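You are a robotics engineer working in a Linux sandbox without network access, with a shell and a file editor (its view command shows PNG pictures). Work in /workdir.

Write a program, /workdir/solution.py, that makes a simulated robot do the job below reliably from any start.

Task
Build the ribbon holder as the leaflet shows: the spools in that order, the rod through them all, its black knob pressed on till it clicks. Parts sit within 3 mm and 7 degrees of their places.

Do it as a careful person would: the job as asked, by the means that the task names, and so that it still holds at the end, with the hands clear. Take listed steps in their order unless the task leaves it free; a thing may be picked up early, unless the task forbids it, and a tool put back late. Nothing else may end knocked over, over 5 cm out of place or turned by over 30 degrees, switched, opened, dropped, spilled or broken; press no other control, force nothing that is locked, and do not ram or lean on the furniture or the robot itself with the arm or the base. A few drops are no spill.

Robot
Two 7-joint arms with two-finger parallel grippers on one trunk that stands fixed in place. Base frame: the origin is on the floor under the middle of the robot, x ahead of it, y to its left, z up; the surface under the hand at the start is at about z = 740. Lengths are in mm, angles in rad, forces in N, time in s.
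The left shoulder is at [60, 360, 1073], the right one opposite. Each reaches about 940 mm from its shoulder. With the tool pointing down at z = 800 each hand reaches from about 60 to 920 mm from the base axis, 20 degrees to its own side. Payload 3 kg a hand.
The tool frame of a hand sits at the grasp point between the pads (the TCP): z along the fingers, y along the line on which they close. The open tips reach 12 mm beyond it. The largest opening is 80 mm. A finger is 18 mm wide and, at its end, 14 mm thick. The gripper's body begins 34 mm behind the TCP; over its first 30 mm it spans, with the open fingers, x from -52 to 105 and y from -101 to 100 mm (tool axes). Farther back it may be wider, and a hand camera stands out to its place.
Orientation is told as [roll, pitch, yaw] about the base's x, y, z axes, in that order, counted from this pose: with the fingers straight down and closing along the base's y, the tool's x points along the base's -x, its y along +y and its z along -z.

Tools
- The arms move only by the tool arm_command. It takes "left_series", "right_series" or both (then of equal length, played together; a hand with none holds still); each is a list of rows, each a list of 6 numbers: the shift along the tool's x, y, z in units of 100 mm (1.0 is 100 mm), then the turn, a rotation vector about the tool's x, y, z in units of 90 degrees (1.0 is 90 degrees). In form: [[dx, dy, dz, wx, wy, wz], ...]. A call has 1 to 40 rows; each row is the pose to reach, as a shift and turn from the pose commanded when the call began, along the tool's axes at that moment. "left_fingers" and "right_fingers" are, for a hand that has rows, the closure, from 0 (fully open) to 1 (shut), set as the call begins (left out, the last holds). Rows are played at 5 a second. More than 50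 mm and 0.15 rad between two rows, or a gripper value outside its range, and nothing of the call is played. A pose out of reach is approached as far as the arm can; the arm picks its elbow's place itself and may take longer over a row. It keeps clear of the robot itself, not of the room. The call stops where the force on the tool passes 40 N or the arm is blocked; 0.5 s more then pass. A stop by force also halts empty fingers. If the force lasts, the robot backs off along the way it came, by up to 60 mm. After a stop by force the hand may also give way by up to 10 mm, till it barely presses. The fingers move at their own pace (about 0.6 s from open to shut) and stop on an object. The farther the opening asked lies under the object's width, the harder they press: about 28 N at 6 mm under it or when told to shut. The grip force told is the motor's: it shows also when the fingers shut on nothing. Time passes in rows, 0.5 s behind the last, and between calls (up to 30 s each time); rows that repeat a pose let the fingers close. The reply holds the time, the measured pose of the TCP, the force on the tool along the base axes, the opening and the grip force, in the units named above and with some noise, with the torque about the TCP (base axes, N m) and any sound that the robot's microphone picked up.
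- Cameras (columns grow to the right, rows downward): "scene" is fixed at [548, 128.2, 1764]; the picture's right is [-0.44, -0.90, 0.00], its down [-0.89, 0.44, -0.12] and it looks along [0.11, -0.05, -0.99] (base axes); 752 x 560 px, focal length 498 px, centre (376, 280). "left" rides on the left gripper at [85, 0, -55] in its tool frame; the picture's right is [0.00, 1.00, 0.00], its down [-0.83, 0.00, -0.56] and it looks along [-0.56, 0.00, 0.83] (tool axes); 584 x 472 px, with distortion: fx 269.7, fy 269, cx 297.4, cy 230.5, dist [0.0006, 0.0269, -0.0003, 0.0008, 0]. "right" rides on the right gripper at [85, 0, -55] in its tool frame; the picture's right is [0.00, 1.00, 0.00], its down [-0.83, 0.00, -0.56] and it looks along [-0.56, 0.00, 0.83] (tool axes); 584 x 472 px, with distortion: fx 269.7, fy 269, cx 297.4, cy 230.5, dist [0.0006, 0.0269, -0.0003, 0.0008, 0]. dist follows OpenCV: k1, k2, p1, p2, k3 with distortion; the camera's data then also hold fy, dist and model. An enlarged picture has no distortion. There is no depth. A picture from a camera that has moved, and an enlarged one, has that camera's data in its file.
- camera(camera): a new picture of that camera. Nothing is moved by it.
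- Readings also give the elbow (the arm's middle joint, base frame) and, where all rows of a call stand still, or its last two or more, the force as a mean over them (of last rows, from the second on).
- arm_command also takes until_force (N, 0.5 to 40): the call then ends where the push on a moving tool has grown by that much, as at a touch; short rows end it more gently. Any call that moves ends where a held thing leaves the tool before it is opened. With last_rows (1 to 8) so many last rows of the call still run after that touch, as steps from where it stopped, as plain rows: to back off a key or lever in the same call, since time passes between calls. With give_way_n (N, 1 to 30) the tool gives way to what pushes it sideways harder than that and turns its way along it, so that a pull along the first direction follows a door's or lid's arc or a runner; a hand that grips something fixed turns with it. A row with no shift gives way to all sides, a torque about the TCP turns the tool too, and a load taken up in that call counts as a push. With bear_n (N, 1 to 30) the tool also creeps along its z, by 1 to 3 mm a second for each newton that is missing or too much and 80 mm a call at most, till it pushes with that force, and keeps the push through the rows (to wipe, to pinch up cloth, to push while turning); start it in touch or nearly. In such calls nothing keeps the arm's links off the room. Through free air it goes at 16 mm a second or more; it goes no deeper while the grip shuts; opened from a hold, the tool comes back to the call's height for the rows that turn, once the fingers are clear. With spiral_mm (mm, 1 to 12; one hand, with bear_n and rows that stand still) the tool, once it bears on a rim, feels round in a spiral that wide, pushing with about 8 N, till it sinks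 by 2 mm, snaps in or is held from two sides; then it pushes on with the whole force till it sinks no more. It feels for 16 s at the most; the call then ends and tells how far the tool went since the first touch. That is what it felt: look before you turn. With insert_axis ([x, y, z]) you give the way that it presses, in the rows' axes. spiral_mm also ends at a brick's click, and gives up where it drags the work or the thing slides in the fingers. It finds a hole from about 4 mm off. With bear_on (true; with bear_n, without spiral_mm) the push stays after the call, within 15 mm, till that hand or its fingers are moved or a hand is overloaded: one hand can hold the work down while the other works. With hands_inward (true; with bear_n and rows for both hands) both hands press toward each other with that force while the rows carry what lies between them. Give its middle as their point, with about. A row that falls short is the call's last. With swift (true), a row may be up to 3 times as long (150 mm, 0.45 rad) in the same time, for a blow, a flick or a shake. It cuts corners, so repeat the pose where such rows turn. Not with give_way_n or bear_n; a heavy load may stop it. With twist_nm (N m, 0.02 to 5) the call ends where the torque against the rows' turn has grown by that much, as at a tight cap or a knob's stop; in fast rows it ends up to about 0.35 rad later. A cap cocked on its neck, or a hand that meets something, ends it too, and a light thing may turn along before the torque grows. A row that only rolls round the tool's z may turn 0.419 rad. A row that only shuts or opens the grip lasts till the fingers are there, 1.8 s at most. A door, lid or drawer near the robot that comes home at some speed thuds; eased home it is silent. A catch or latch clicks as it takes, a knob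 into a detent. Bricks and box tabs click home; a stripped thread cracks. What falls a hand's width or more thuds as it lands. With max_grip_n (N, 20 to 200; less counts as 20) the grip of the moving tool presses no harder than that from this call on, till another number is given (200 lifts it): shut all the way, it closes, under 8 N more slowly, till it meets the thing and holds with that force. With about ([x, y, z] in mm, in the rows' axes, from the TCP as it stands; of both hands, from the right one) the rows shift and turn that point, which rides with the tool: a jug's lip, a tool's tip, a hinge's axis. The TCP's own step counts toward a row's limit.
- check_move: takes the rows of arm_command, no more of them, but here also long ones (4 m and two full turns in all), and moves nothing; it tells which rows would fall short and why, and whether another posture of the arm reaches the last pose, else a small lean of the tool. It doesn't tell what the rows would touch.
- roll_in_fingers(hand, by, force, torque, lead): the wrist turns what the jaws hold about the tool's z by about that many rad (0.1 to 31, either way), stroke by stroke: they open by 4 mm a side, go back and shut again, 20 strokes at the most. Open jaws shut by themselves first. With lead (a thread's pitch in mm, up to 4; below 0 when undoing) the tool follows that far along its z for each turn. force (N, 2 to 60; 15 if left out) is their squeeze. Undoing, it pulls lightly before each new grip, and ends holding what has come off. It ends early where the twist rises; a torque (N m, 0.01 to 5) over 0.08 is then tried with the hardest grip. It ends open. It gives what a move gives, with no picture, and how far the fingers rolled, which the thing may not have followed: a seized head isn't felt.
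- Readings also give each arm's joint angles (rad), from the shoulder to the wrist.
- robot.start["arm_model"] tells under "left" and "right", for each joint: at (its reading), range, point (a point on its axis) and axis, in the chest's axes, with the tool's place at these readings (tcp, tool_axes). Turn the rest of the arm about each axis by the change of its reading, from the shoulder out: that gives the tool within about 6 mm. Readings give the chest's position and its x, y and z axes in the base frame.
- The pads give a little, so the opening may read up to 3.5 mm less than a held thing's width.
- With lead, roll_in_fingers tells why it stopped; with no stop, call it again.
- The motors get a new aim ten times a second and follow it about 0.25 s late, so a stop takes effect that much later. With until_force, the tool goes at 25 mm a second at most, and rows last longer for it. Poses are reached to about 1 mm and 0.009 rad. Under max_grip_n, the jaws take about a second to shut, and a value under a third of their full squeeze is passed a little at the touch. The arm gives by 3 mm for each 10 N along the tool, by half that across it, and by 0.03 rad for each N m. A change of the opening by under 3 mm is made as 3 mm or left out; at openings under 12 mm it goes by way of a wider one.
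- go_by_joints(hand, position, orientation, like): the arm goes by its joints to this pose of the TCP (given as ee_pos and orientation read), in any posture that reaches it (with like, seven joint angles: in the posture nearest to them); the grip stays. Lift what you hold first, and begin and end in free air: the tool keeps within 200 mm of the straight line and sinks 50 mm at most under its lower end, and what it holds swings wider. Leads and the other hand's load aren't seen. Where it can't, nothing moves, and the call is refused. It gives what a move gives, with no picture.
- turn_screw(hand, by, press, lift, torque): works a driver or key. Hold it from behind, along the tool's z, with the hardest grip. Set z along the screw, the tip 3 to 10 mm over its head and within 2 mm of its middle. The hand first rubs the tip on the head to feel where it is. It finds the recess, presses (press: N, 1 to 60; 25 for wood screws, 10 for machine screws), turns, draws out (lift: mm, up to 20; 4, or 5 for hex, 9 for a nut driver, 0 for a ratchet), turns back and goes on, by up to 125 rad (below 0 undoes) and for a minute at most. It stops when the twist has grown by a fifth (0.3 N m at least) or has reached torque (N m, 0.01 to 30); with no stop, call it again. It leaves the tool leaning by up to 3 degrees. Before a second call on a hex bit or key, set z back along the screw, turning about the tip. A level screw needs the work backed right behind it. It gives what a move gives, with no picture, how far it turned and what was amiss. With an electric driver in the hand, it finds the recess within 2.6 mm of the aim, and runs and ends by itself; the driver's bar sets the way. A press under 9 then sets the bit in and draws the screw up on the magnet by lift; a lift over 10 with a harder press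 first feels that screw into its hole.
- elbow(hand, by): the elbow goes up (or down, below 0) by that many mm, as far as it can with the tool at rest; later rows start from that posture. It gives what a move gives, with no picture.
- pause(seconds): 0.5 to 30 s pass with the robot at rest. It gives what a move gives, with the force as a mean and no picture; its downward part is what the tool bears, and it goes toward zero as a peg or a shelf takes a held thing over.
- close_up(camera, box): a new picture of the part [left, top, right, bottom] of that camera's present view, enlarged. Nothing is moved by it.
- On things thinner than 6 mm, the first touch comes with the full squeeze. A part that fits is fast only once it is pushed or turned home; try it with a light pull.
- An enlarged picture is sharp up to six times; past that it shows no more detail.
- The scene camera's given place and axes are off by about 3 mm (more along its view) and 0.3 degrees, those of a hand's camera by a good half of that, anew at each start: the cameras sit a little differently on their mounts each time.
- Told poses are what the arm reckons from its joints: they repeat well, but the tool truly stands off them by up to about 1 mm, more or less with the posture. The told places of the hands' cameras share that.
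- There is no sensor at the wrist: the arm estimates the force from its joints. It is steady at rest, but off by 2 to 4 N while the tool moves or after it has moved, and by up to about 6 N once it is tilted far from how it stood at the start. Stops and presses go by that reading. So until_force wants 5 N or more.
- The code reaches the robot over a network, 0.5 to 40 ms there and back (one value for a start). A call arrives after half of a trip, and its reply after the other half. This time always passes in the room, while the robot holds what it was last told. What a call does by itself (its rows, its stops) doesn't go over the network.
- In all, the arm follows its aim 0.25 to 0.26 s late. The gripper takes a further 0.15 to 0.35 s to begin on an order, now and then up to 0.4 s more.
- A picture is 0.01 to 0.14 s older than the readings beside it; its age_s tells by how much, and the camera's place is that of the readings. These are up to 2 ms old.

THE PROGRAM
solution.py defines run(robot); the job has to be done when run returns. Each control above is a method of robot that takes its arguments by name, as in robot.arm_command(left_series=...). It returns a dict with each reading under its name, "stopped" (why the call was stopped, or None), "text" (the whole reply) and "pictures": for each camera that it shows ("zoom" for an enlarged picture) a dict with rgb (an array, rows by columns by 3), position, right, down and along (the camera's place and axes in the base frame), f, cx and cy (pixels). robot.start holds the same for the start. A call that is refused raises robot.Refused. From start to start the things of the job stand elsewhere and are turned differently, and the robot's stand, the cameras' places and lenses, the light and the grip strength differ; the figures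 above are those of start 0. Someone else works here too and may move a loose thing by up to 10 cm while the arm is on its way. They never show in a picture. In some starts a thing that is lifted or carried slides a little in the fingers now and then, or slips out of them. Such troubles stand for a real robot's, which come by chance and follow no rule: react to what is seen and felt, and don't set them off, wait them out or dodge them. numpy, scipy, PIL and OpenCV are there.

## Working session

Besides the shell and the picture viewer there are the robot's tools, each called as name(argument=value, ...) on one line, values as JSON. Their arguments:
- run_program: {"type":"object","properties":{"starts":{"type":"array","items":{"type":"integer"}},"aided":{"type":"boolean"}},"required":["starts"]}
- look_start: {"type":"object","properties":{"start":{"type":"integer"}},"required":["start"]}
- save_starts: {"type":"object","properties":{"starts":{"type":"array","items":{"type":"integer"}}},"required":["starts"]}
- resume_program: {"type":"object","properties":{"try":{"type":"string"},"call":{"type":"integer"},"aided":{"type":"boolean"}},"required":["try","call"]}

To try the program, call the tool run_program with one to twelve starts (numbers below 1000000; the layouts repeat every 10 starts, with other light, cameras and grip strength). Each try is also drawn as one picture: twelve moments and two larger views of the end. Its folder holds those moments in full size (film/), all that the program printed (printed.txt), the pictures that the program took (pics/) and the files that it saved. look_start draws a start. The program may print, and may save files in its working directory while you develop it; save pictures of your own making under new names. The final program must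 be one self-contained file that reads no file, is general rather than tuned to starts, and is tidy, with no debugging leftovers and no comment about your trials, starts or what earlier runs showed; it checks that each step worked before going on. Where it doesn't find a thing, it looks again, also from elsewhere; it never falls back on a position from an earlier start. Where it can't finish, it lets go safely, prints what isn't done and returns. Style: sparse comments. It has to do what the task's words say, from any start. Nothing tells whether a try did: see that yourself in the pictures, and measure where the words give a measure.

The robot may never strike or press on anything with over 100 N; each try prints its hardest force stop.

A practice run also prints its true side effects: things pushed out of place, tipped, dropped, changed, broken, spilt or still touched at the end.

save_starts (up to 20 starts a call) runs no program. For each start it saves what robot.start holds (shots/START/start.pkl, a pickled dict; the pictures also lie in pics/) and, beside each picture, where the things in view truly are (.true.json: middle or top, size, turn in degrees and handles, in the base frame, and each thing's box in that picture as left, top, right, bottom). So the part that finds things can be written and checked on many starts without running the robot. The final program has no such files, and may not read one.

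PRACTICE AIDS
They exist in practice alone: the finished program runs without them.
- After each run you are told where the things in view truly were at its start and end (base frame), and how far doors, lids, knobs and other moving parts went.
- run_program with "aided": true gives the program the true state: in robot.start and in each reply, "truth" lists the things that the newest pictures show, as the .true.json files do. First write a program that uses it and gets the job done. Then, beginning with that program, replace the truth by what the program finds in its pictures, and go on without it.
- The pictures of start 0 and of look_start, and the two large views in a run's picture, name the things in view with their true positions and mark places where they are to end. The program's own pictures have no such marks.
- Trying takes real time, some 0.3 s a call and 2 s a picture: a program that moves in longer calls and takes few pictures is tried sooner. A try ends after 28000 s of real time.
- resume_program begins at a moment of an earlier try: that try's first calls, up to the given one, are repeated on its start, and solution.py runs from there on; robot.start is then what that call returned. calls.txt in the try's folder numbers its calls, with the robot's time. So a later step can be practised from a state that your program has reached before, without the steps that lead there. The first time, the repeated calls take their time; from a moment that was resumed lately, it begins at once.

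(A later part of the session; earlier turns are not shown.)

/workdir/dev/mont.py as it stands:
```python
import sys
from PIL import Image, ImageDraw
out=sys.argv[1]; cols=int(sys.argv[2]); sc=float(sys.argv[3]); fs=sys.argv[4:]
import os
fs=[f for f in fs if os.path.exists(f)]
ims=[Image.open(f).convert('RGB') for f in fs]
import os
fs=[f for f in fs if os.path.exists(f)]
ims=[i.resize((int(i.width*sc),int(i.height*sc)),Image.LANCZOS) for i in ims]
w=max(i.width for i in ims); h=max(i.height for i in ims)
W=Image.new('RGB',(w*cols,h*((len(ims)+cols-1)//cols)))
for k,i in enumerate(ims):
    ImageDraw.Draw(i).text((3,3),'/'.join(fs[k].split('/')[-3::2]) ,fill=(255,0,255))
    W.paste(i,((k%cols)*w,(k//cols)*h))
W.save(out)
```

```bash
cd /workdir; sed -n 20,48p runs/049_start259/log.txt | cut -c1-330; echo ......; sed -n 168,275p runs/049_start261/log.txt | cut -c1-300
```

```text
 32   grip 0.79 [ 629.5 -119.5  779.7] moved [-0.2  0.1 -1. ] [ 0.3 -0.3  0.1]
 34   feel right hit short [-0.2 -0.2  4.6] F [-0.2  0.1 -2.3]
 37   look base 0.94 [ 629.9 -119.8  751.4] moved [ 0.   0.4 -0.2] [-0.  -0.3 -0.2]
 37  == lower second panel   wall 145
 37   gather
 37    shove_aside knob 
 37     restage knob 30
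 42      look knob 0.88 [ 668.3 -324.9  759. ] moved [-0.1 -0.  -1.4] [-0.  0. -0.]
 44      feel right free short [-0.2  0.3 -0.7] F [ 0.4 -0.1 -2.1]
 46      picked knob right c3.8 [ 670.8 -320.7  765.8] y60.0 t59.8 -> [742.  -60.8 755.9] y90.3 t-30.2 w20.9
 49      grip 0.84 [742.2 -53.5 781.3] moved [-0.   0.2  0.3] [ 0.1  0.  -0. ]
 51      STOP stopped in row 4 (right hand): the force on the tool passed its limit at 40 N (the reading
 51      feel right hit short [-0.1 -0.3  4.3] F [-0.3  1.   1.7]
 55      look knob 0.92 [730.7 -54.3 751. ] moved [-11.1   0.1  -0.3] [ 0.1 -0.1  0. ]
 55   restage second panel 30
 55   bring_out second panel 
 55    restage second panel 60
 55    drag second panel
 58     look panel 0.91 [ 917.3 -212.7  746.5] moved [ 0.8 -0.7  0.5] [-0.   0.  -0.5]
 58   restage second panel 30
 58   bring_out second panel 
 58    restage second panel 60
 58    drag second panel
 63     feel right hit short [ 0.7 -0.2  8.4] F [ 0.4 -1.1 -1.6]
 63     touch right -0.6
 64     stroke [ 898.9 -209.1  768.7] y164.6 t39.8 [ 783.9 -209.1  768.7] y164.6 t39.8 end [ 2.4 -0.  -0.3] [ 0.  -0.5 -0.1]
 68     look panel 0.90 [ 798.4 -211.9  746.4] moved [1.1 0.8 0.4] [-0.   0.   0.6]
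 68   restage second panel 27
 72    look panel 0.95 [ 798.1 -211.5  746.7] moved [-0.3  0.4  0.3] [-0. -0.  0.]
......
321    grip 0.93 [617.6 224.1 777.8] moved [0.1 0.1 0.1] [-0.1  0.  -0. ]
323    feel right hit short [ 0.4 -0.1  3.4] F [ 1.1 -0.7  2.9]
327    look knob 0.93 [616.1 223.5 750. ] moved [-0.2 -0.4  0.6] [ -0.   -0.  -74.8]
335   look knob 0.89 [616.  223.6 750. ] moved [-0.2  0.1  0. ] [-0.  0.  0.]
337   feel left free short [-0.4  0.  -0.3] F [-1.2  1.6 -1.1]
339   picked knob left c3.3 [616.  225.  758.3] y-90.0 t-28.1 -> [629.5  -4.8 778.3] y89.9 t62.1 w20.9
341   STOP stopped in row 10 (left hand): the held thing left the tool; the commanded pose is now the
341   TROUBLE in press_knob the left arm stopped on its way: stopped in row 10 (left hand): the held thing left the tool; the commanded pose is now the measured one
341  == clear_hands  wall 1244
342   TROUBLE the knob slipped out of the fingers
345   elbow left
348  base 0.97 [ 631.2 -113.   749.2] moved [ 1.5  0.7 -1.8] [ 0.  -0.1 -0.1]
348  search knob
350   find knob [646.5 179.3 751. ] [-0.8  0.6 -0. ]
351  == press_knob  wall 1267
351   restage knob 30
356    look knob 0.93 [644.  179.3 750. ] moved [-2.6  0.  -1. ] [-103.8   38.3 -103.8]
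356    TROUBLE in pick there is no way to take the knob
356   restage knob 30
356   bring_out knob 
356    restage knob 6
356    drag knob
358     elbow left
365     feel right hit short [0.3 0.4 7. ] F [ 2.7 -1.   1.1]
365     touch right -2.0
366     STOP stopped in row 5 (right hand): the force on the tool passed its limit at 40 N (the reading
366     stroke [632.3 180.1 772.1] y-162.4 t20.1 [632.3 200.9 772.1] y-162.4 t20.1 end [ -0.2 -11.5  -0.8] [-0.1 -0.2 -0.1]
370     look knob 0.86 [649.5 190.2 750. ] moved [  5.5 -14.1  -0. ] [-0. -0. -0.]
370   restage knob 30
370   bring_out knob 
370    restage knob 7
370    drag knob
378     feel left hit short [-0.1 -0.   4.9] F [-2.6  2.8  0.1]
378     touch left -4.1
379     STOP stopped in row 6 (left hand): the force on the tool passed its limit at 40 N (the readings
379     stroke [638.1 204.2 772.4] y138.9 t47.7 [638.1 225.  772.4] y138.9 t47.7 end [  0.1  -4.3 -17.5] [-0.   0.  -0.1]
383     look knob 0.89 [649.4 186.5 750. ] moved [ -0.  -28.7   0. ] [ 0. -0.  0.]
383   restage knob 30
383   bring_out knob 
383    restage knob 7
383    drag knob
388     feel left hit short [-0.  -0.7  6.9] F [-1.6  1.1  0.8]
388     touch left -2.1
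389     stroke [630.8 181.9 774.4] y-171.3 t48.0 [611.5 173.9 774.4] y-171.3 t48.0 end [  0.1   0.8 -10.9] [0. 0. 0.]
393     look knob 0.86 [650.7 187.2 750. ] moved [24.4 10.3  0. ] [-180.   -0.   -0.]
394   noreach left 17 row 3: joint 5, 6 at its end 
395   noreach left 8 row 3: joint 5, 6 at its end 
396   noreach left 18 row 4: joint 5, 6 at its end 
397   noreach left 9 row 4: joint 5, 6 at its end 
398   noreach left 18 row 3: joint 5, 6 at its end 
399   noreach left 9 row 3: joint 5, 6 at its end 
400   noreach left 19 row 2: joint 5, 6 at its end 
401   noreach left 10 row 2: joint 5, 6 at its end 
402   noreach left 20 row 3: joint 5, 6 at its end 
403   noreach left 5 row 3: joint 5, 6 at its end 
404   noreach left 21 row 3: joint 5, 6 at its end 
405   noreach left 6 row 3: joint 5, 6 at its end 
406   noreach left 21 row 4: joint 5, 6 at its end 
407   noreach left 6 row 4: joint 5, 6 at its end 
408   noreach left 22 row 2: joint 5, 6 at its end 
409   noreach left 7 row 2: joint 5, 6 at its end 
410   noreach left 17 row 3: joint 5, 6 at its end 
411   noreach left 8 row 3: joint 5, 6 at its end 
412   noreach left 18 row 4: joint 5, 6 at its end 
413   noreach left 9 row 4: joint 5, 6 at its end 
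414   noreach left 18 row 3: joint 5, 6 at its end 
415   noreach left 9 row 3: joint 5, 6 at its end 
416   noreach left 19 row 2: joint 5, 6 at its end 
417   noreach left 10 row 2: joint 5, 6 at its end 
418   noreach left 8 row 3: joint 5, 6 at its end 
419   noreach left 9 row 4: joint 5, 6 at its end 
420   noreach left 9 row 3: joint 5, 6 at its end 
421   noreach left 10 row 2: joint 5, 6 at its end 
423   SWING
426   look knob 0.93 [649.6 186.6 750. ] moved [-1.1 -0.7 -0. ] [180.  -0.   0.]
426   TROUBLE in pick there is no way to take the knob
426   restage knob 30
426   bring_out knob 
426    restage knob 7
426    drag knob
432     feel left hit short [-0.1  1.   7.7] F [-2.3  1.   2.4]
432     touch left -1.3
433     stroke [637.4 186.9 772.8] y163.5 t20.1 [637.4 166.1 772.8] y163.5 t20.1 end [ 0.1 -0.8  5.2] [ 0.2 -0.4 -0.1]
438     look knob 0.84 [650.6 180.5 750. ] moved [ 1. 19.  0.] [-0. -0. -0.]
438   restage knob 30
438   bring_out knob 
438    restage knob 7
438    drag knob
441     elbow left
448     feel right hit short [-0.1 -0.2  7.3] F [ 2.6 -0.6  2.4]
448     touch right -1.7
449     stroke [641.4 168.7 772.4] y-112.6 t20.2 [620.6 168.7 772.4] y-112.6 t20.2 end [1.4 0.3 2.8] [-0.  -0.6  0.4]
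454     look knob 0.92 [627.2 183.  751. ] moved [1.7 2.5 1. ] [ -6.4 -89.8  -6.4]
462   look knob 0.95 [627.7 182.7 751. ] moved [ 0.5 -0.3 -0. ] [-0.  -0.   0.7]
464   feel left free short [ 0.2  0.3 -0.6] F [-0.6  0.  -0.7]
466   picked knob left c3.3 [635.  181.8 756.2] y-7.4 t34.0 -> [631.1  -5.2 781.4] y90.1 t34.0 w21.4
469   grip 0.93 [630.8  11.7 806.8] moved [-0.  -1.2 -0. ] [0.9 0.  0. ]
469   base 0.92 [ 629.6 -113.3  750.2] moved [-1.6 -0.3 -0.8] [-0.1  0.  -0. ]
472   feel right free short [ 0.7 -1.   0.4] F [ 2.1 -3.2  2. ]
473   grip 0.92 [630.8  11.8 806.6] moved [-0.  0. -0.] [ 0.3 -0.   0. ]
473   base 0.97 [ 629.5 -112.7  750.2] moved [-0.   0.7 -0.8] [-0.1 -0.  -0. ]
475   feel left hit short [ 0.4 -0.2  7.9] F [-1.6  1.1 -0.6]
475   touch left -0.1
480   feel left hit short [ 0.2  5.6 -0.1] F [-3.   2.6 -0.2]
481   SOUND heard: snap
481   squeeze 22 [631.9  -6.6 782.6] [ 631.6 -232.3  785.3] [-4.6 22.  -0.3] [  1.6 -21.5   2.3]
482   squeeze 2 [630.1  -6.6 782.8] [ 630.3 -232.9  785.2] [0.3 2.8 1.4] [ 2.6 -1.8  2.2]
485  == lower top rail   wall 1810
```

```bash
cd /workdir; cat dev/src/40_plan.py
```

```text
# ---------------------------------------------------------------- planning

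def finger_points(closed, opening):
    P = np.vstack([lattice((-9, closed / 2, -6), (9, opening / 2 + 14.5, 12), 7),
                   lattice((-10, opening / 2 + 14, -15), (10, opening / 2 + 21, -8), 10),
                   lattice((-11, opening / 2 + 14, -34), (11, opening / 2 + 26, -19), 11)])
    return np.vstack([P, P * (1, -1, 1)])


def body_points():
    palm = lattice((-20, -102, -104), (20, 102, -34), 12)
    palm = palm[palm[:, 2] > -104]
    palm[:, 0] *= 1 + (-34 - palm[:, 2]) / 120 * (np.abs(palm[:, 1]) < 60)
    camera = apply(MOUNT, lattice((-14, -14, -25), (14, 14, 1), 14))
    around = np.stack([np.cos(np.arange(20) * np.pi / 10), np.sin(np.arange(20) * np.pi / 10), np.zeros(20)], -1)
    wrist = [around * r + z * Z for r, z in ((46, -110), (48, -135), (50, -160), (62, -207), (62, -260))]
    return np.vstack([palm, lattice((-52, -16, -81), (-28, 16, -45), 12), lattice((30, -13, -66), (76, 13, -62), 13),
                      camera, *wrist])


BODY = body_points()


class Space:
    """Tells how far a hand and its forearm stay above a height map."""

    def __init__(self, heights):
        self.tight = cv2.dilate(heights, np.ones((3, 3), np.uint8))
        self.wide = cv2.dilate(heights, disc(10))
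        # the lowest places for the middle of a ball as thick as the wrist
        self.ball = np.max([cv2.dilate(self.wide[::4, ::4], disc(radius / 4)) + rise
                            for radius, rise in ((16, 62), (32, 56), (48, 44), (56, 22))], 0)

    def headroom(self, arm, poses, joints=None):
        P = arm.forearm(poses, joints)
        i, j = cells(P)
        return (P[..., 2] - self.ball[i // 4, j // 4]).min(-1)

    def postures(self, arm, poses):
        """Like the arm's own, with the cost of a forearm that comes close to things."""
        cost, joints = arm.postures(poses)
        room = self.headroom(arm, poses, joints)
        return cost + np.where(room < 0, np.inf, (np.maximum(16 - room, 0) / 9) ** 2), joints

    def above(self, poses, points):
        P = apply(poses, points)
        at = cells(P)
        return (P[..., 2] - self.tight[at]).min(-1), (P[..., 2] - self.wide[at]).min(-1)

    def judge(self, poses, closed, opening):
        """How far each tool pose has to rise to be clear, and the cost of its closeness to things."""
        fingers, fingers_wide = self.above(poses, finger_points(closed, opening))
        body, body_wide = self.above(poses, BODY)
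        rise = np.maximum(np.maximum(1.8 - fingers, 4 - body), 0)
        return rise, np.clip((14 - body_wide - rise) / 10, 0, 2) ** 2 + np.clip(-(fingers_wide + rise) / 5, 0, 0.7)


class Hold:
    """A pair of faces (or a drum's axis) to grip: the frame's y is the closing line, its origin the pads' aim."""

    def __init__(self, frame, width, face, cost=0.0, spare=14.0):
        self.frame, self.width, self.cost, self.opening = frame, width, cost, width + spare
        self.face = np.vstack([lattice(lo, hi, 2) for lo, hi in face])
        self.full = 7.5 if np.ptp(self.face[:, :2]) == 0 else 32.0

    def bearing(self, grasps):
        """How much of the pads bears on the part, from 0 to 1."""
        P = apply(inv(grasps), self.face)
        inside = np.minimum(9 - np.abs(P[..., 0]), 9 - np.abs(P[..., 2] - 3))
        return np.minimum(np.clip(inside / 3, 0, 1).sum(-1) / self.full, 1)


HOLDS = {
    "base": [Hold(shift(x, 0, 11.5) @ turn(Z, 90), 35, [((x, -18, -3), (x, 18, 11))], abs(x) / 15, 8)
             for x in (0, -PITCH, PITCH)],
    "panel": [Hold(shift(x), 48, [((-46, 0, -6), (32, 0, 6))], abs(x - 14) / 25) for x in (22, 14, 2, -14, -32)]
    + [Hold(shift(x), 48, [((-46, 0, -6), (32, 0, 6))], 1.5, 6) for x in (22, 2, -32)]
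    + [Hold(shift(x, y) @ turn(X, 90), 12, [((-46, -24, 0), (32, 24, 0))], 1) for x in (20, 0) for y in (-12, 12)],
    "rail": [Hold(shift(x), 34, [((-100, 0, -6), (100, 0, 6))], abs(x) / 12) for x in (0, -20, 20, -40, 40)],
    "rod": [Hold(shift(z=z), 22, [((0, 0, -5), (0, 0, 9))]) for z in (1, -2)],
    "knob": [Hold(shift(z=z), 22, [((0, 0, -10), (0, 0, 7))]) for z in (2, 4, 6)]
    + [Hold(turn(X, 90), 20, [((-7, -7, 0), (7, 7, 0))], 3)],
    **{colour: [Hold(shift(), 50, [((0, 0, -11), (0, 0, 11))])] for colour in SPOOL_COLOURS}}
SWEEP = np.array([turn(Y, a) @ turn(Z, side) @ shift(z=-back)
                  for a in range(0, 360, 4) for side in (0, 180) for back in (3, 5.5)])
FLIPS = {"base": [], "rod": [], "knob": [], "panel": [X], "rail": [Z]}
STEEPEST = np.cos(np.radians(66))
RELEASE = 8.0


def spins(kind, T, rolls=(0,)):
    """The poses of a round part that look like T and have their y level, or rolled by these angles."""
    if SHAPES[kind].boxes:
        return [T]
    if abs(T[2, 2]) > 0.9:
        return [T @ turn(Z, a) for a in range(0, 180, 15)]
    level = np.degrees(np.arctan2(T[2, 1], T[2, 0]))
    return [T @ turn(Z, level + roll) for roll in rolls]


def likenesses(kind, T):
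    flipped = [T] + [T @ turn(axis, 180) for axis in FLIPS.get(kind, [X])]
    halves = [shift()] if SHAPES[kind].boxes else [shift(), turn(Z, 180)]
    return np.array([V @ half for U in flipped for V in spins(kind, U) for half in halves])


def tilt_of(T):
    return np.degrees(np.arctan2(T[..., 2, 0], -T[..., 2, 2]))


class Task:
    """Where a part is to go: the arms that may take it, its goals, the shifts it passes, and a cost by tool tilt.

    `before` holds the parts that will have gone to other poses by then.
    """

    def __init__(self, arms, goals, ways=((0, 0, 0),), tilts=(-90, 90), strictness=0.1):
        self.arms, self.goals, self.ways = arms, goals, [shift(*way) for way in ways]
        self.tilts, self.strictness, self.before = tilts, strictness, {}

    def taste(self, poses):
        tilt = tilt_of(poses)
        return self.strictness * np.abs(tilt - np.clip(tilt, *self.tilts))


class Grip:
    """A way to hold a part: `grasp` is the tool's pose in the part's frame."""

    def __init__(self, arm, part, hold, grasp, source, goal=None, cost=0.0):
        self.arm, self.part, self.hold, self.grasp = arm, part, hold, grasp
        self.source, self.goal, self.cost = source, goal, cost


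def distrust(part, tools):
    """The cost of tool poses that are like those that have missed this part."""
    return sum(3 * (norm(tools[:, :3, 3] - miss[:3, 3]) < 15) * np.maximum(1 - gap_angles(miss, tools) / 30, 0)
               for miss in part.misses)


def grasps(part, T, space):
    """For each hold: the part's poses, the grasps on them that are clear of all else, and their costs."""
    for hold in HOLDS[part.kind]:
        poses = np.array(spins(part.kind, T, (0, -15, 15, -30, 30)))
        sources, tools = np.repeat(poses, len(SWEEP), 0), (poses[:, None] @ hold.frame @ SWEEP).reshape(-1, 4, 4)
        keep = (-tools[:, 2, 2] > STEEPEST) & (np.abs(tools[:, 2, 1]) < 0.55)
        if not keep.any():
            continue
        sources, tools = sources[keep], tools[keep]
        rise, cost = space.judge(tools, hold.width, hold.opening)
        tools[:, 2, 3] += rise
        found = inv(sources) @ tools
        bearing = hold.bearing(found)
        keep = (bearing > 0.3) & (rise < 15)
        cost += hold.cost + 6 * (1 - bearing) ** 2 + 2 * (1 + tools[:, 2, 2]) + 4 * np.abs(tools[:, 2, 1])
        cost += distrust(part, tools)
        if keep.any():
            yield hold, sources[keep], found[keep], cost[keep]


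def transfers(part, T, task, space):
    """Grips that take a part from T to one of the task's goals, the best first."""
    goals = np.concatenate([likenesses(part.kind, goal) for goal in task.goals])
    out, best = [], 40.0
    for hold, sources, found, floor in grasps(part, T, space):
        ends = goals[:, None] @ found
        floor = floor + 2 * (1 + ends[..., 2, 2]) + task.taste(ends)
        g, f = np.nonzero((-ends[..., 2, 2] > STEEPEST) & (floor < best))
        order = np.argsort(floor[g, f])
        for chunk in np.split(order, np.arange(150, len(order), 150)):
            if not len(chunk) or floor[g[chunk[0]], f[chunk[0]]] > best + 2:
                break
            cost = floor[g[chunk], f[chunk]]
            stations = np.array([way @ ends[g[chunk], f[chunk]] for way in task.ways])
            for poses in stations:
                rise, close = space.judge(poses, hold.width, hold.width + RELEASE)
                cost = cost + np.where(rise > 1.2, np.inf, close / len(stations) + rise ** 2)
            clear = np.isfinite(cost)
            for arm in task.arms if clear.any() else []:
                picks = sources[f[chunk[clear]]] @ found[f[chunk[clear]]]
                (first, q), *later = (space.postures(arm, poses) for poses in [picks, *stations[:, clear]])
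                total = cost[clear] + first + np.mean([c for c, _ in later], 0) + gap_angles(arm.T, picks) / 150
                total += np.abs(q[:, 6] - later[0][1][:, 6]) ** 2 / 12
                out += [Grip(arm, part, hold, found[f[k]], sources[f[k]], goals[g[k]], c)
                        for k, c in zip(chunk[clear], total) if c < 40]
                best = min(best, total.min())
    return sorted(out, key=lambda grip: grip.cost)


def routes(arm, start, end, space, points):
    """Ways over the things from one pose to another.

    The tool turns either way round: as it goes, at one of the ends, or upright at a handy place.
    """
    short = wrap(heading(end[:3, 1]) - heading(start[:3, 1]))
    handy = shift(640, 170 * arm.outward, end[2, 3]) @ tool(heading(start[:3, 1]) - 90)
    out = []
    for yaw in (short, short - 360 * np.sign(short))[:1 + (abs(short) > 30)]:
        rest = pose(end[:3, 3], turn(Z, -yaw) @ end)
        turns = int(max(abs(yaw), gap(start, rest)[1]) / 30) + 1
        shares = np.linspace(0, 1, turns + 1)
        orders = [zip(shares, shares), [(0, 0)] + [(1, t) for t in shares], [(0, t) for t in shares] + [(1, 1)]]
        paths = [[pose(between(start, end, s)[:3, 3], turn(Z, yaw * t) @ between(start, rest, t)) for s, t in order]
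                 for order in orders] + [[start] + [handy @ turn(Z, -yaw * t) for t in shares] + [end]]
        for path, detour in zip(map(np.array, paths if turns > 1 else paths[:1]), (0, 2, 2, 5)):
            fine = np.array([between(a, b, t) for a, b in zip(path, path[1:])
                             for t in np.linspace(0, 1, int(gap(a, b)[0] / 15) + 5)])
            room = np.minimum(space.above(fine, points)[1], space.headroom(arm, fine))
            path[:, 2, 3] = np.max(fine[:, 2, 3] + np.maximum(16 - room, 0))
            costs, joints = arm.postures(path)
            wrist = arm.joints[6] if gap(arm.T, start)[0] < 1 else joints[0, 6]
            wound = abs(joints[-1, 6] - wrist + np.radians(yaw)) > np.pi
            cost = np.minimum(costs[1:], 30).max() + abs(yaw) / 60 + detour + 12 * wound
            if path[0, 2, 3] < TABLE + 330:
                out.append((cost, list(path) + [end]))
    return [path for _, path in sorted(out, key=lambda route: route[0])[:4]]
```

```bash
cd /workdir; ls runs/049_start261 | head -80; ls runs/049_start261/pics | tail -70 | tr '\n' ' '; cat dev/src/45_site.py
```

```text
calls.txt
f007.jpg
f025.jpg
f032.jpg
f037.jpg
f041.jpg
f048.jpg
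f053.jpg
f056.jpg
f064.jpg
f065.jpg
f075.jpg
f081.jpg
f090.jpg
f095.jpg
f099.jpg
f106.jpg
f109.jpg
f115.jpg
f119.jpg
f123.jpg
f130.jpg
f135.jpg
f139.jpg
f146.jpg
f149.jpg
f155.jpg
f158.jpg
f164.jpg
f172.jpg
f182.jpg
f186.jpg
f193.jpg
f203.jpg
f207.jpg
f214.jpg
f224.jpg
f230.jpg
f237.jpg
f246.jpg
f252.jpg
f259.jpg
f268.jpg
f274.jpg
f283.jpg
f286.jpg
f288.jpg
f292.jpg
f306.jpg
f314.jpg
f321.jpg
f327.jpg
f335.jpg
f348.jpg
f356.jpg
f370.jpg
f383.jpg
f393.jpg
f426.jpg
f438.jpg
f454.jpg
f462.jpg
f469.jpg
f473.jpg
f492.jpg
f499.jpg
f502.jpg
f508.jpg
f511.jpg
film
film.png
log.txt
pics
postures.txt
printed.txt
solution.py
st021.pkl
st053.pkl
st119.pkl
st158.pkl
350_right.json 350_right.png 351_zoom.json 351_zoom.png 358_right.json 358_right.png 364_right.json 364_right.png 365_zoom.json 365_zoom.png 372_left.json 372_left.png 373_zoom.json 373_zoom.png 386_scene.json 386_scene.png 387_zoom.json 387_zoom.png 388_scene.json 388_scene.png 389_zoom.json 389_zoom.png 390_zoom.json 390_zoom.png 394_left.json 394_left.png 395_zoom.json 395_zoom.png 409_right.json 409_right.png 410_zoom.json 410_zoom.png 423_left.json 423_left.png 424_zoom.json 424_zoom.png 434_left.json 434_left.png 435_zoom.json 435_zoom.png 467_left.json 467_left.png 468_zoom.json 468_zoom.png 480_left.json 480_left.png 481_zoom.json 481_zoom.png 497_right.json 497_right.png 498_zoom.json 498_zoom.png 506_left.json 506_left.png 507_zoom.json 507_zoom.png 514_left.json 514_left.png 518_left.json 518_left.png 538_right.json 538_right.png 545_right.json 545_right.png 548_right.json 548_right.png 554_right.json 554_right.png 557_right.json 557_right.png 

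# ---------------------------------------------------------------- room on the table

FOLLOWS = 0.75  # the share of the fingertips' turn that a part under them makes


def elbow_room(bench, heights):
    """For each cell: how far the flat, open surface reaches round it."""
    flat = cv2.dilate(heights, disc(2)) == cv2.erode(heights, disc(2))
    usable = (bench.ground == heights) & (heights < TABLE + 9) & bench.seen & morph(bench.top, cv2.MORPH_ERODE, 20)
    return CELL * ndimage.distance_transform_edt(flat & usable)


def inland(bench):
    """For each cell: how far it is from the table's edge."""
    return CELL * ndimage.distance_transform_edt(np.pad(bench.top, 1))[1:-1, 1:-1]


def best_site(bench):
    """A place for the base at which the right hand can work at the rod's end and the left at the knob's."""
    left, right = bench.rig.arms
    poses = np.array([bench.base.T] + [shift(x, y, TABLE + 11) @ turn(Z, yaw) for x in range(600, 780, 10)
                                       for y in range(-300, 310, 10) for yaw in range(-120, -50, 10)])
    outline = footprint(bench.base)
    room = np.where(bench.ground == TABLE, elbow_room(bench, bench.ground), 0)[cells(apply(poses, outline))].min(-1)
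    cost = np.maximum(20 - room, 0) / 10 + np.abs(wrap(heading(poses[:, :3, 0]) + 90)) / 30
    cost += np.maximum(150 - inland(bench)[cells(poses[:, :3, 3])], 0) / 30
    cost[0] -= 1
    poses, cost = poses[room > 7], cost[room > 7]
    if not len(poses):
        raise Trouble("there is no room for the base")
    for part in bench.parts[1:]:
        if part.T is not None:
            near = clearance(poses, bench.base, part)
            cost += np.where(near < 10, 4 if part in bench.panels + [bench.knob] else 12, np.clip(2 - near / 25, 0, 2))
    space = Space(raised(bench.ground, bench.things(bench.base, *bench.panels, *bench.spools, bench.rod, bench.knob)))
    for arm, T, width in ((left, shift(-108, 0, AXIS + 1) @ tool(180, 60), 22),
                          (left, shift(-130, 0, AXIS + 1) @ tool(180, 60), 22),
                          (left, shift(-106, 0, AXIS + 7) @ tool(180, 45), 16),
                          (left, shift(58, 0, AXIS + 2) @ tool(180, 12), 50),
                          (right, shift(115, 0, AXIS + 3) @ tool(180, -24), 22),
                          (right, shift(220, 0, AXIS + 3) @ tool(180, -24), 22),
                          (right, shift(325, 0, AXIS + 3) @ tool(180, -24), 22)):
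        rise, close = space.judge(poses @ T, width, width + RELEASE)
        cost += np.minimum(space.postures(arm, poses @ T)[0], 99) / 2 + close + 2 * rise
    return poses[cost.argmin()]


def clearance(poses, base, part):
    """How far a part lies from the base, with the base at each of these poses."""
    P = apply(inv(poses) @ part.T, footprint(part))
    return norm(np.maximum(np.abs(P[..., :2]) - base.shape.corners().max(0)[:2], 0)).min(-1)


def spots(bench, part, arms, site, as_it_lies=False):
    """Free places to set a part down, handy for these arms and clear of the base's site; each with its cost."""
    rests = RESTS[part.kind][:1 + (part is bench.knob)]
    if as_it_lies:
        rests = [max(RESTS[part.kind], key=lambda rest: abs(rest[0][2, :3] @ part.T[2, :3]))]
    heights = raised(bench.heights(part), [(bench.base.shape, site)])
    room = elbow_room(bench, heights)
    lane = np.abs(apply(inv(site), PLANE.reshape(-1, 3))[:, 1]).reshape(room.shape) < 70
    radius = np.sort(np.ptp(part.shape.corners(), axis=0))[1] / 2
    reach = reach_of(arms)
    cost = (np.maximum(radius + 60 - room, 0) / 15 + np.maximum(reach - 640, 0) / 40 + 3 * lane
            + norm(PLANE[..., :2] - part.T[:2, 3]) / 400 + np.maximum(170 - inland(bench), 0) / 30)
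    cost[(room < radius + 14) | (reach > 800)] = np.inf
    for _ in range(7):
        at = np.unravel_index(cost.argmin(), cost.shape)
        if np.isinf(cost[at]):
            return
        for k, (rest, headings) in enumerate(rests):
            for yaw in range(0, headings[-1] + 1, 30):
                T = shift(*PLANE[at]) @ turn(Z, yaw) @ rest @ shift(*-part.shape.middle())
                T[2, 3] += heights[at] - part.corners(T)[:, 2].min()
                if room[cells(apply(T, footprint(part)))].min() > 8:
                    yield cost[at] + 4 * k, T
        cost[norm(PLANE[..., :2] - PLANE[at][:2]) < 55] = np.inf


def awkwardness(bench, part, poses, space):
    """For each pose of a part: how far the arms are from getting their fingers round it."""
    best = np.full(len(poses), np.inf)
    for hold in HOLDS[part.kind][:5:2]:
        tools = (np.array(spins(part.kind, part.T))[::3, None] @ hold.frame @ SWEEP[1::14]).reshape(-1, 4, 4)
        found = inv(part.T) @ tools[(-tools[:, 2, 2] > STEEPEST) & (np.abs(tools[:, 2, 1]) < 0.55)]
        for k, T in enumerate(poses if len(found) else []):
            tools = T @ found
            rise = space.judge(tools, hold.width, hold.opening)[0]
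            tools[:, 2, 3] += rise
            stretch = np.min([arm.stretch(tools) + np.maximum(8 - space.headroom(arm, tools), 0)
                              for arm in bench.rig.arms], 0)
            best[k] = min(best[k], np.min(stretch / 3 + 12 * (1 - hold.bearing(inv(T) @ tools)) + rise / 5))
    return best


def fingertip_poses(part, arm, space):
    """Poses with the shut fingertips on top of a part, and their costs."""
    middle = part.middle()
    away = unit((middle - arm.shoulder) * (X + Y))
    size = np.sort(np.ptp(part.shape.corners(), axis=0))[1] / 2
    attitudes = [tool(heading(away) + 180 + yaw, tilt) for tilt in (20, 30, 40, 48) for yaw in (-25, 0, 25)]
    poses = np.array([shift(*(middle - away * size * back)[:2], TABLE) @ attitude @ shift(-9, 0, -12)
                      for back in (0, 0.3, 0.6) for attitude in attitudes])
    poses[:, 2, 3] += 1.8 - space.above(poses, finger_points(0, 0))[0]
    cost = space.postures(arm, poses)[0] + 5 * space.judge(poses, 0, 0)[0] + 4 * distrust(part, poses)
    aloft = Space(part.relief()).above(poses, finger_points(0, 0))[0] > 4
    return poses, np.where(aloft, np.inf, cost + np.repeat([0, 1, 3], len(attitudes)))


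def slides(bench, part):
    """The best stroke that draws a part to a better place: the arm, its path, and where the part will lie."""
    heights, under, middle = bench.heights(part), underside(part.shape, part.T), part.middle()
    space, eroded = Space(heights), ndimage.grey_erosion(heights, 2)
    inside = morph(bench.top, cv2.MORPH_ERODE, 16)

    def stroke(way, yaw, t):
        return shift(*middle + t * way) @ turn(Z, t * yaw) @ shift(*-middle)

    def free(way, yaw):
        swept = cells(np.array([apply(stroke(way, FOLLOWS * yaw, t), under) for t in np.linspace(0.1, 1, 10)]))
        return inside[swept].all() and all(np.all(level[swept] <= np.maximum(under[:, 2] + 3, level[cells(under)]))
                                           for level in (heights, space.wide))

    strokes = [(turn(Z, a)[:3, 0] * length, yaw) for length in (25, 50, 80, 120) for a in np.arange(0, 360, 22.5)
               for yaw in (0, -30, 30)]
    strokes = [(way, yaw) for way, yaw in strokes if free(way, yaw)]
    results = [stroke(way, FOLLOWS * yaw, 1) @ part.T for way, yaw in strokes]
    results = np.array([rested(part.shape, T, eroded) if part.shape.boxes else T for T in results])
    costs = awkwardness(bench, part, results, space) + [norm(way) / 60 + abs(yaw) / 40 for way, yaw in strokes]
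    best = (np.inf, None)
    for arm in bench.rig.arms:
        starts, first = fingertip_poses(part, arm, Space(bench.heights()))
        for k in np.argsort(costs)[:25]:
            ends = stroke(*strokes[k], 1) @ starts
            total = costs[k] + (first + space.postures(arm, ends)[0]) / 6 + space.judge(ends, 0, 0)[0]
            total[space.headroom(arm, stroke(*strokes[k], 0.5) @ starts) < 0] = np.inf
            if total.min() < best[0]:
                path = [stroke(*strokes[k], t) @ starts[total.argmin()] for t in (0, 0.5, 1)]
                best = total.min(), (arm, path, results[k])
    if best[1] is None:
        raise Trouble(f"the {part.name} can be neither taken nor drawn nearer")
    return best[1]
```

```bash
cd /workdir; cat dev/src/30_arm.py; cat dev/dbg.py
```

```text
# ---------------------------------------------------------------- the robot

UPPER_ARM, FOREARM, ELBOW_SET, WRIST_SET, HAND = 316.0, 384.0, 82.5, 88.0, 207.0


def spin(axis, radians):
    return Rotation.from_rotvec(np.multiply.outer(radians, axis)).as_matrix()


class Arm:
    def __init__(self, rig, side):
        self.rig, self.side = rig, side
        self.outward = 1 if side == "left" else -1
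        model = rig.reply["arm_model"][side]
        self.signs = np.where(np.arange(7) % 2, 1, -self.outward)
        self.limits = np.sort(np.array(model["range"]) * self.signs[:, None], 1)
        self.shoulder = np.array(rig.reply["chest position"]) + model["point"][0]
        self.home = shift(390, 430 * self.outward, 1000) @ tool()
        self.mount, self.white = MOUNT, None
        self.load = None

    def read(self, name):
        return np.array(self.rig.reply[f"{self.side}_{name}"], float)

    @property
    def T(self):
        return pose(self.read("ee_pos"), Rotation.from_euler("xyz", self.read("orientation")).as_matrix() @ DOWN)

    @property
    def joints(self):
        return self.read("joint angles") * self.signs

    @property
    def opening(self):
        return float(self.read("gripper_width"))

    def wound(self):
        """Whether the shoulder has gone over into the posture in which it soon meets its stops."""
        return self.joints[1] < 0 and abs(self.joints[0]) > 1.8

    def raise_elbow(self):
        if self.read("elbow")[2] < self.shoulder[2] + 290:
            self.rig.call("elbow", hand=self.side, by=300)

    def blockers(self):
        """The hand and the links, as far as they hide things from cameras."""
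        T, q = self.T, self.joints[6]
        wrist = apply(T, (WRIST_SET * np.cos(q), -WRIST_SET * np.sin(q), -HAND))
        out = [(hand_shape(self.opening), T)]
        for a, b in ((self.shoulder, self.read("elbow")), (self.read("elbow"), wrist)):
            link = Shape()
            link.drums.append((75, -60, norm(b - a) + 50))
            out.append((link, aligned(shift(*a), Z, b - a)))
        return out

    def forearm(self, poses, joints=None):
        """For each tool pose: points from the wrist along the forearm, in the postures that the arm may pick."""
        x, y, z, p = (poses[:, :3, k] for k in range(4))
        back = p - HAND * z
        inward = (self.shoulder - back) * (X + Y)
        q7 = np.arctan2(-np.sum(inward * y, -1), np.sum(inward * x, -1))
        if joints is not None:
            q7 = np.where(joints[:, 5] > 0.6, joints[:, 6], q7)
        wrists = [back + WRIST_SET * (x * np.cos(q) - y * np.sin(q)) for q in (q7[:, None] + k for k in (-0.7, 0, 0.7))]
        return np.stack([w + unit(self.shoulder - w) * d for w in wrists for d in range(0, 250, 40)], -2)

    def stretch(self, poses):
        """By how much each tool pose lies beyond the arm's easy reach."""
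        z = poses[..., :3, 2]
        wrist = poses[..., :3, 3] - HAND * z - self.shoulder
        return np.maximum(np.hypot(np.sum(wrist * z, -1), norm(np.cross(wrist, z)) - WRIST_SET) - 685, 0)

    def postures(self, poses):
        """For each tool pose: the most comfortable joint angles and their cost (inf: out of reach)."""
        lo, hi = self.limits.T.copy()
        lo[5] = 0.0
        q7 = np.arange(lo[6] + 0.12, hi[6] - 0.1, 0.035)
        x, y, z, p = (poses[:, :3, k] for k in range(4))
        x6 = x[:, None] * np.cos(q7)[:, None] - y[:, None] * np.sin(q7)[:, None]
        y6 = np.cross(z[:, None], x6)
        d = (p - HAND * z - self.shoulder)[:, None] + WRIST_SET * x6
        a, b = np.hypot(UPPER_ARM, ELBOW_SET), np.hypot(FOREARM, ELBOW_SET)
        q4 = np.arctan(ELBOW_SET / UPPER_ARM) + np.arctan(ELBOW_SET / FOREARM) + np.arccos(
            np.clip((norm(d) ** 2 - a * a - b * b) / (2 * a * b), -1, 1))
        ex = ELBOW_SET * (np.cos(q4) - 1) - UPPER_ARM * np.sin(q4)
        sin5 = -np.sum(d * y6, -1) / ex
        i, j = np.nonzero((norm(d) < a + b - 4) & (np.abs(sin5) < 1))
        cost, joints = np.full(len(poses), np.inf), np.zeros((len(poses), 7))
        if not len(i):
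            return cost, joints
        q5 = np.arcsin(sin5[i, j])
        q5, i, j = np.r_[q5, np.sign(q5) * np.pi - q5], np.r_[i, i], np.r_[j, j]
        d, x6, y6, z, q4, ex = d[i, j], x6[i, j], y6[i, j], z[i], q4[i, j], ex[i, j]
        ez = ELBOW_SET * np.sin(q4) + UPPER_ARM * np.cos(q4) + FOREARM
        q6 = (np.arctan2(ex * np.cos(q5), ez) - np.arctan2(np.sum(d * x6, -1), np.sum(d * z, -1))) % (2 * np.pi)
        R = np.stack([x6, y6, z], -1) @ spin(Y, -q6) @ spin(Z, -q5) @ spin(Y, -q4)
        way = np.sign(-R[:, 2, 0] + 1e-9)
        q = np.stack([np.arctan2(way * R[:, 1, 2], way * R[:, 0, 2]), way * np.arccos(np.clip(R[:, 2, 2], -1, 1)),
                      np.arctan2(way * R[:, 2, 1], -way * R[:, 2, 0]), q4, q5, q6, q7[j]], -1)
        level = unit(np.cross(Z, d))
        swing = -self.outward * np.degrees(np.arctan2(np.sum(R[:, :, 1] * np.cross(unit(d), level), -1),
                                                      np.sum(R[:, :, 1] * level, -1)))
        room = np.minimum(q - lo, hi - q)
        each = (np.sum((np.maximum(0.5 - room, 0) / 0.25) ** 2, -1) + ((swing - 5) / 35) ** 2
                + (np.maximum(norm(d) - 680, 0) / 22) ** 2 + (q5 / 2.5) ** 2)
        each[(room.min(-1) < 0.1) | (swing < -50) | (swing > 65)] = np.inf
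        order = np.argsort(-each)
        cost[i[order]], joints[i[order]] = each[order], q[order]
        return cost, joints

    def rows(self, path):
        local = inv(self.T) @ np.array(path)
        turns, last = rotvec(local), np.zeros(3)
        for k, v in enumerate(turns):
            last = turns[k] = min((v + n * 2 * np.pi * unit(v) for n in (0, -1, 1)), key=lambda w: norm(w - last))
        return np.hstack([local[:, :3, 3] / 100, turns / (np.pi / 2)]).tolist()

    def reaches(self, path):
        try:
            reply = self.rig.robot.check_move(**{f"{self.side}_series": self.rows(path)})
        except self.rig.robot.Refused:
            return False
        return not any("fall short" in key for key in reply)

    def command(self, path, opening=None, **options):
        options[f"{self.side}_series"] = self.rows(path)
        if opening is not None:
            options[f"{self.side}_fingers"] = float(np.clip(1 - opening / 80, 0, 1))
        return self.rig.call("arm_command", **options)

    def steps(self, waypoints, pace):
        path, last = [], self.T
        for T in waypoints:
            distance, turned = gap(last, T)
            n = int(max(1, np.ceil(distance / pace), np.ceil(turned / 7.5)))
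            path += [between(last, T, (k + 1) / n) for k in range(n)]
            last = T
        return path

    def move(self, *waypoints, opening=None, pace=35.0):
        """Through free air; any stop or shortfall is trouble."""
        path = self.steps(waypoints, pace)
        while path:
            count = len(path) if len(path) <= 40 else 30
            turned = np.cumsum([gap(a, b)[1] for a, b in zip([self.T] + path, path[:count])])
            count = int(np.sum(turned < 165))
            end, reply = path[count - 1], self.command(path[:count], opening)
            if not reply["stopped"] and 3 < gap(self.T, end)[0] < 25:
                reply = self.command(self.steps([end], pace))
            if reply["stopped"]:
                raise Trouble(f"the {self.side} arm stopped on its way: {reply['stopped']}")
            if gap(self.T, end)[0] > 8 or gap(self.T, end)[1] > 5:
                raise OutOfReach(f"the {self.side} arm fell short")
            path, opening = path[count:], None

    def settle(self, T):
        """Moves to T, and takes out what the arm leaves over."""
        for _ in range(3):
            distance, turned = gap(self.T, T)
            if distance < 0.3 and turned < 0.15:
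                break
            self.move(T, pace=20)

    def feel(self, T, force=8.0, pace=5.0):
        """Goes straight toward T until it meets something, and eases off there."""
        way = unit((T - self.T)[:3, 3])
        reply = self.command(self.steps([T], max(pace, gap(self.T, T)[0] / 39)), until_force=force)
        if "blocked" in (reply["stopped"] or ""):
            raise Trouble(f"the {self.side} arm was blocked")
        if not reply["stopped"] and (T - self.T)[:3, 3] @ way > 2.5:
            self.command([self.T @ inv(T) @ self.T])
        return reply

    def touch(self, T, way, beyond, force=6.0, pace=5.0):
        """Feels along `way` for something expected at T; gives how far short of T it was met."""
        for _ in range(3):
            self.feel(shift(*way * beyond) @ T, force, pace)
            if (T - self.T)[:3, 3] @ way < 3:
                break
        return (T - self.T)[:3, 3] @ way

    def bear(self, path, way, force, **options):
        """Follows a path while it presses along `way`."""
        return self.command(path, bear_n=force, insert_axis=(way @ self.T[:3, :3]).tolist(), **options)

    def worm(self, way, force, width=3.0):
        """Presses the held part along `way`, feeling round for its seat."""
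        return self.bear([self.T] * 5, way, force, spiral_mm=width)

    def grip(self, opening):
        if self.command([self.T], opening)["stopped"]:
            self.command([self.T], opening)

    def swing(self, T, joints):
        angles = Rotation.from_matrix(T[:3, :3] @ DOWN).as_euler("xyz")
        reply = self.rig.call("go_by_joints", hand=self.side, position=T[:3, 3].tolist(),
                              orientation=angles.tolist(), like=(joints * self.signs).tolist())
        if reply["stopped"]:
            raise Trouble(f"the {self.side} arm stopped on its way: {reply['stopped']}")


class Rig:
    """The two arms and the three cameras."""

    def __init__(self, robot):
        self.robot, self.reply, self.clicked = robot, dict(robot.start), False
        self.left, self.right = self.arms = [Arm(self, "left"), Arm(self, "right")]
        self.lenses = dict(robot.start["pictures"])
        self.scene_T, self.scene_white = camera_pose(self.lenses["scene"]), None

    def call(self, name, **arguments):
        try:
            reply = getattr(self.robot, name)(**arguments)
        except self.robot.Refused as why:
            raise Trouble(f"{name} was refused: {why}")
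        self.reply.update(reply)
        self.clicked |= any(sound in str(reply.get("heard")) for sound in ("click", "snap"))
        return reply

    def squeeze(self, force):
        """Both hands press toward each other."""
        still = [[0.0] * 6] * 12
        self.call("arm_command", left_series=still, right_series=still, bear_n=force, hands_inward=True)

    def other(self, arm):
        return self.left if arm is self.right else self.right

    def view(self, arm=None, points=None):
        """A picture from an arm's camera, or the scene's; enlarged on `points` if given."""
        camera = arm.side if arm else "scene"
        T, white = (arm.T @ arm.mount, arm.white) if arm else (self.scene_T, self.scene_white)
        blockers = self.left.blockers() + self.right.blockers()
        if points is None:
            return View(self.call("camera", camera=camera)["pictures"][camera], T, white, blockers)
        size = np.array(self.lenses[camera]["rgb"].shape[1::-1])
        uv = np.clip(View(self.lenses[camera], T, white).project(points), 0, size)
        half = size / 2 * np.clip(np.max(np.ptp(uv, axis=0) / size), 1 / 6, 1)
        middle = np.clip((uv.min(0) + uv.max(0)) / 2, half, size - half)
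        box = np.round(np.r_[middle - half, middle + half]).astype(int).tolist()
        return View(self.call("close_up", camera=camera, box=box)["pictures"]["zoom"], T, white, blockers)
import os, glob, json, pickle, sys, time
_src=''.join(open(f).read() for f in sorted(glob.glob('/workdir/dev/src/*.py')))
open('/tmp/_all.py','w').write(_src)
exec(compile(_src,'/tmp/_all.py','exec'))
np.set_printoptions(precision=2,suppress=True,linewidth=160)
def loadpic(p):
    c=json.load(open(p+'.json')); c['rgb']=cv2.imread(p+'.png')[...,::-1].copy(); return c
def runview(run,n):
    d=glob.glob(f'/workdir/runs/{run:03d}_*')[0]
    p=glob.glob(f'{d}/pics/{n:03d}_*.png')[0][:-4]; c=loadpic(p)
    cam='scene' if c['position'][2]>1500 else ('left' if run==5 else 'right')
    return View(c,camera_pose(c),white_of(loadpic(f'{d}/pics/000_{cam}')['rgb']))
def draw(view,items,others=(),scale=1,gamma=.7):
    im=(255*(view.rgb[...,::-1]/255)**gamma).astype(np.uint8); im=cv2.resize(im,None,fx=scale,fy=scale,interpolation=cv2.INTER_CUBIC)
    for shape,T in items:
        P,N,o=shape.contour(apply(inv(T),view.eye)); P=apply(T,P)
        if not len(P): continue
        k=view.sees(P,others)
        for uv,oo in zip((view.project(P[k])+.5)*scale-.5,o[k]):
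            cv2.circle(im,(int(uv[0]*16),int(uv[1]*16)),16,(255,0,255) if oo else (255,255,0),-1,cv2.LINE_AA,4)
    return im
def sheet(ims,cols,path='/tmp/a.png',sc=1):
    ims=[cv2.resize(i,None,fx=sc,fy=sc,interpolation=cv2.INTER_AREA) for i in ims]
    h=max(i.shape[0] for i in ims); w=max(i.shape[1] for i in ims)
    W=np.zeros((h*((len(ims)+cols-1)//cols),w*cols,3),np.uint8)
    for k,i in enumerate(ims): W[k//cols*h:k//cols*h+i.shape[0],k%cols*w:k%cols*w+i.shape[1]]=i
    cv2.imwrite(path,W)
def pp(T): return '%s %s'%(T[:3,3],Rotation.from_matrix(T[:3,:3]).as_euler('xyz',degrees=True))
def truthT(t,kind):
    c=np.array(t['centre'])
    return c
KIND={'ribbon holder base':'base','end panel':'panel','spool rod':'rod','top rail':'rail','rod knob':'knob','holder parts board':'parts board','reel board':'reel board','satin ribbon spool':'spool'}
def shotview(n):
    c=loadpic(f'/workdir/shots/{n}/pics/000_scene'); st=pickle.load(open(f'/workdir/shots/{n}/start.pkl','rb'))
    class R: start=st
    rig=Rig(R)
    return View(c,camera_pose(c),white_of(c['rgb']),rig.left.blockers()+rig.right.blockers()), json.load(open(f'/workdir/shots/{n}/pics/000_scene.true.json'))['things'],rig
class FakeRig(Rig):
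    def view(self,arm=None,points=None): return self.v
def shotbench(n):
    v,tr,rig=shotview(n); rig.__class__=FakeRig; rig.v=v
    b=Bench(rig); b.map_table(v); miss=[p for p in [b.base]+b.boards if not b.find(p,v)]; b.map_boards(); miss+=[p for p in [b.rail,*b.panels,*b.spools,b.rod,b.knob] if not b.find(p,v)]; b.map_cradles(); return b,v,tr,miss
def loadstate(run,n):
    import gzip
    st=pickle.load(gzip.open(rundir(run)+f'/st{n:03d}.pkl'))
    class R: start=st['start']
    rig=Rig(R); b=Bench(rig); B=Builder(rig,b)
    for p,(T,built,place) in zip(b.boards+b.parts,st['parts']): p.T,p.built,p.place=T,built,place
    b.top,b.clutter,b.ground,B.site=st['top'],st['clutter'],st['ground'],st['site']
    b.cradles, b.seen = st.get('cradles'), st.get('seen', st['top'].copy())
    for a,(m,w) in zip(rig.arms,st['arms']): a.mount,a.white=m,w
    rig.scene_T,rig.scene_white=st['scene']
    return B,b,rig
def ft(T): return '%d,%d,%d y%d t%d'%(*T[:3,3],wrap(heading(T[:3,1])-90),tilt_of(T))
def desc(g): return '%s%.1f(%s > %s)'%(g.arm.side[0],g.cost,ft(g.source@g.grasp),ft(g.goal@g.grasp))

def rundir(run):
    a,_,b=str(run).partition('_'); return glob.glob('/workdir/runs/%03d_start%s'%(int(a),b or '*'))[0]
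def handview(run,n,rig,cam=None):
    """the picture taken at call n"""
    d=rundir(run); L=open(d+'/calls.txt').read().split('\n')
    k=sum(l.split()[-1] in('camera','close_up') for l in L[:n] if l); fs=[f for f in sorted(glob.glob(d+'/pics/*.json'),key=lambda f:int(os.path.basename(f).split('_')[0])) if not os.path.basename(f).startswith('000')]
    tot=sum(l.split()[-1] in('camera','close_up') for l in L if l); c=loadpic(fs[k-1-(tot-len(fs))][:-5]); T=camera_pose(c)
    if T[2,3]>1500: return View(c,rig.scene_T,rig.scene_white)
    a=getattr(rig,cam); return View(c,T@inv(MOUNT)@a.mount,a.white)
```

```bash
cd /workdir; d=runs/049_start261; python3 dev/mont.py /tmp/a.png 3 0.9 $d/pics/388_scene.png $d/pics/394_left.png $d/pics/395_zoom.png $d/pics/409_right.png $d/pics/410_zoom.png $d/pics/497_right.png; ls -la /tmp/a.png
```

```text
-rw-r--r-- 1 agent agent 1981695 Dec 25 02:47 /tmp/a.png
```

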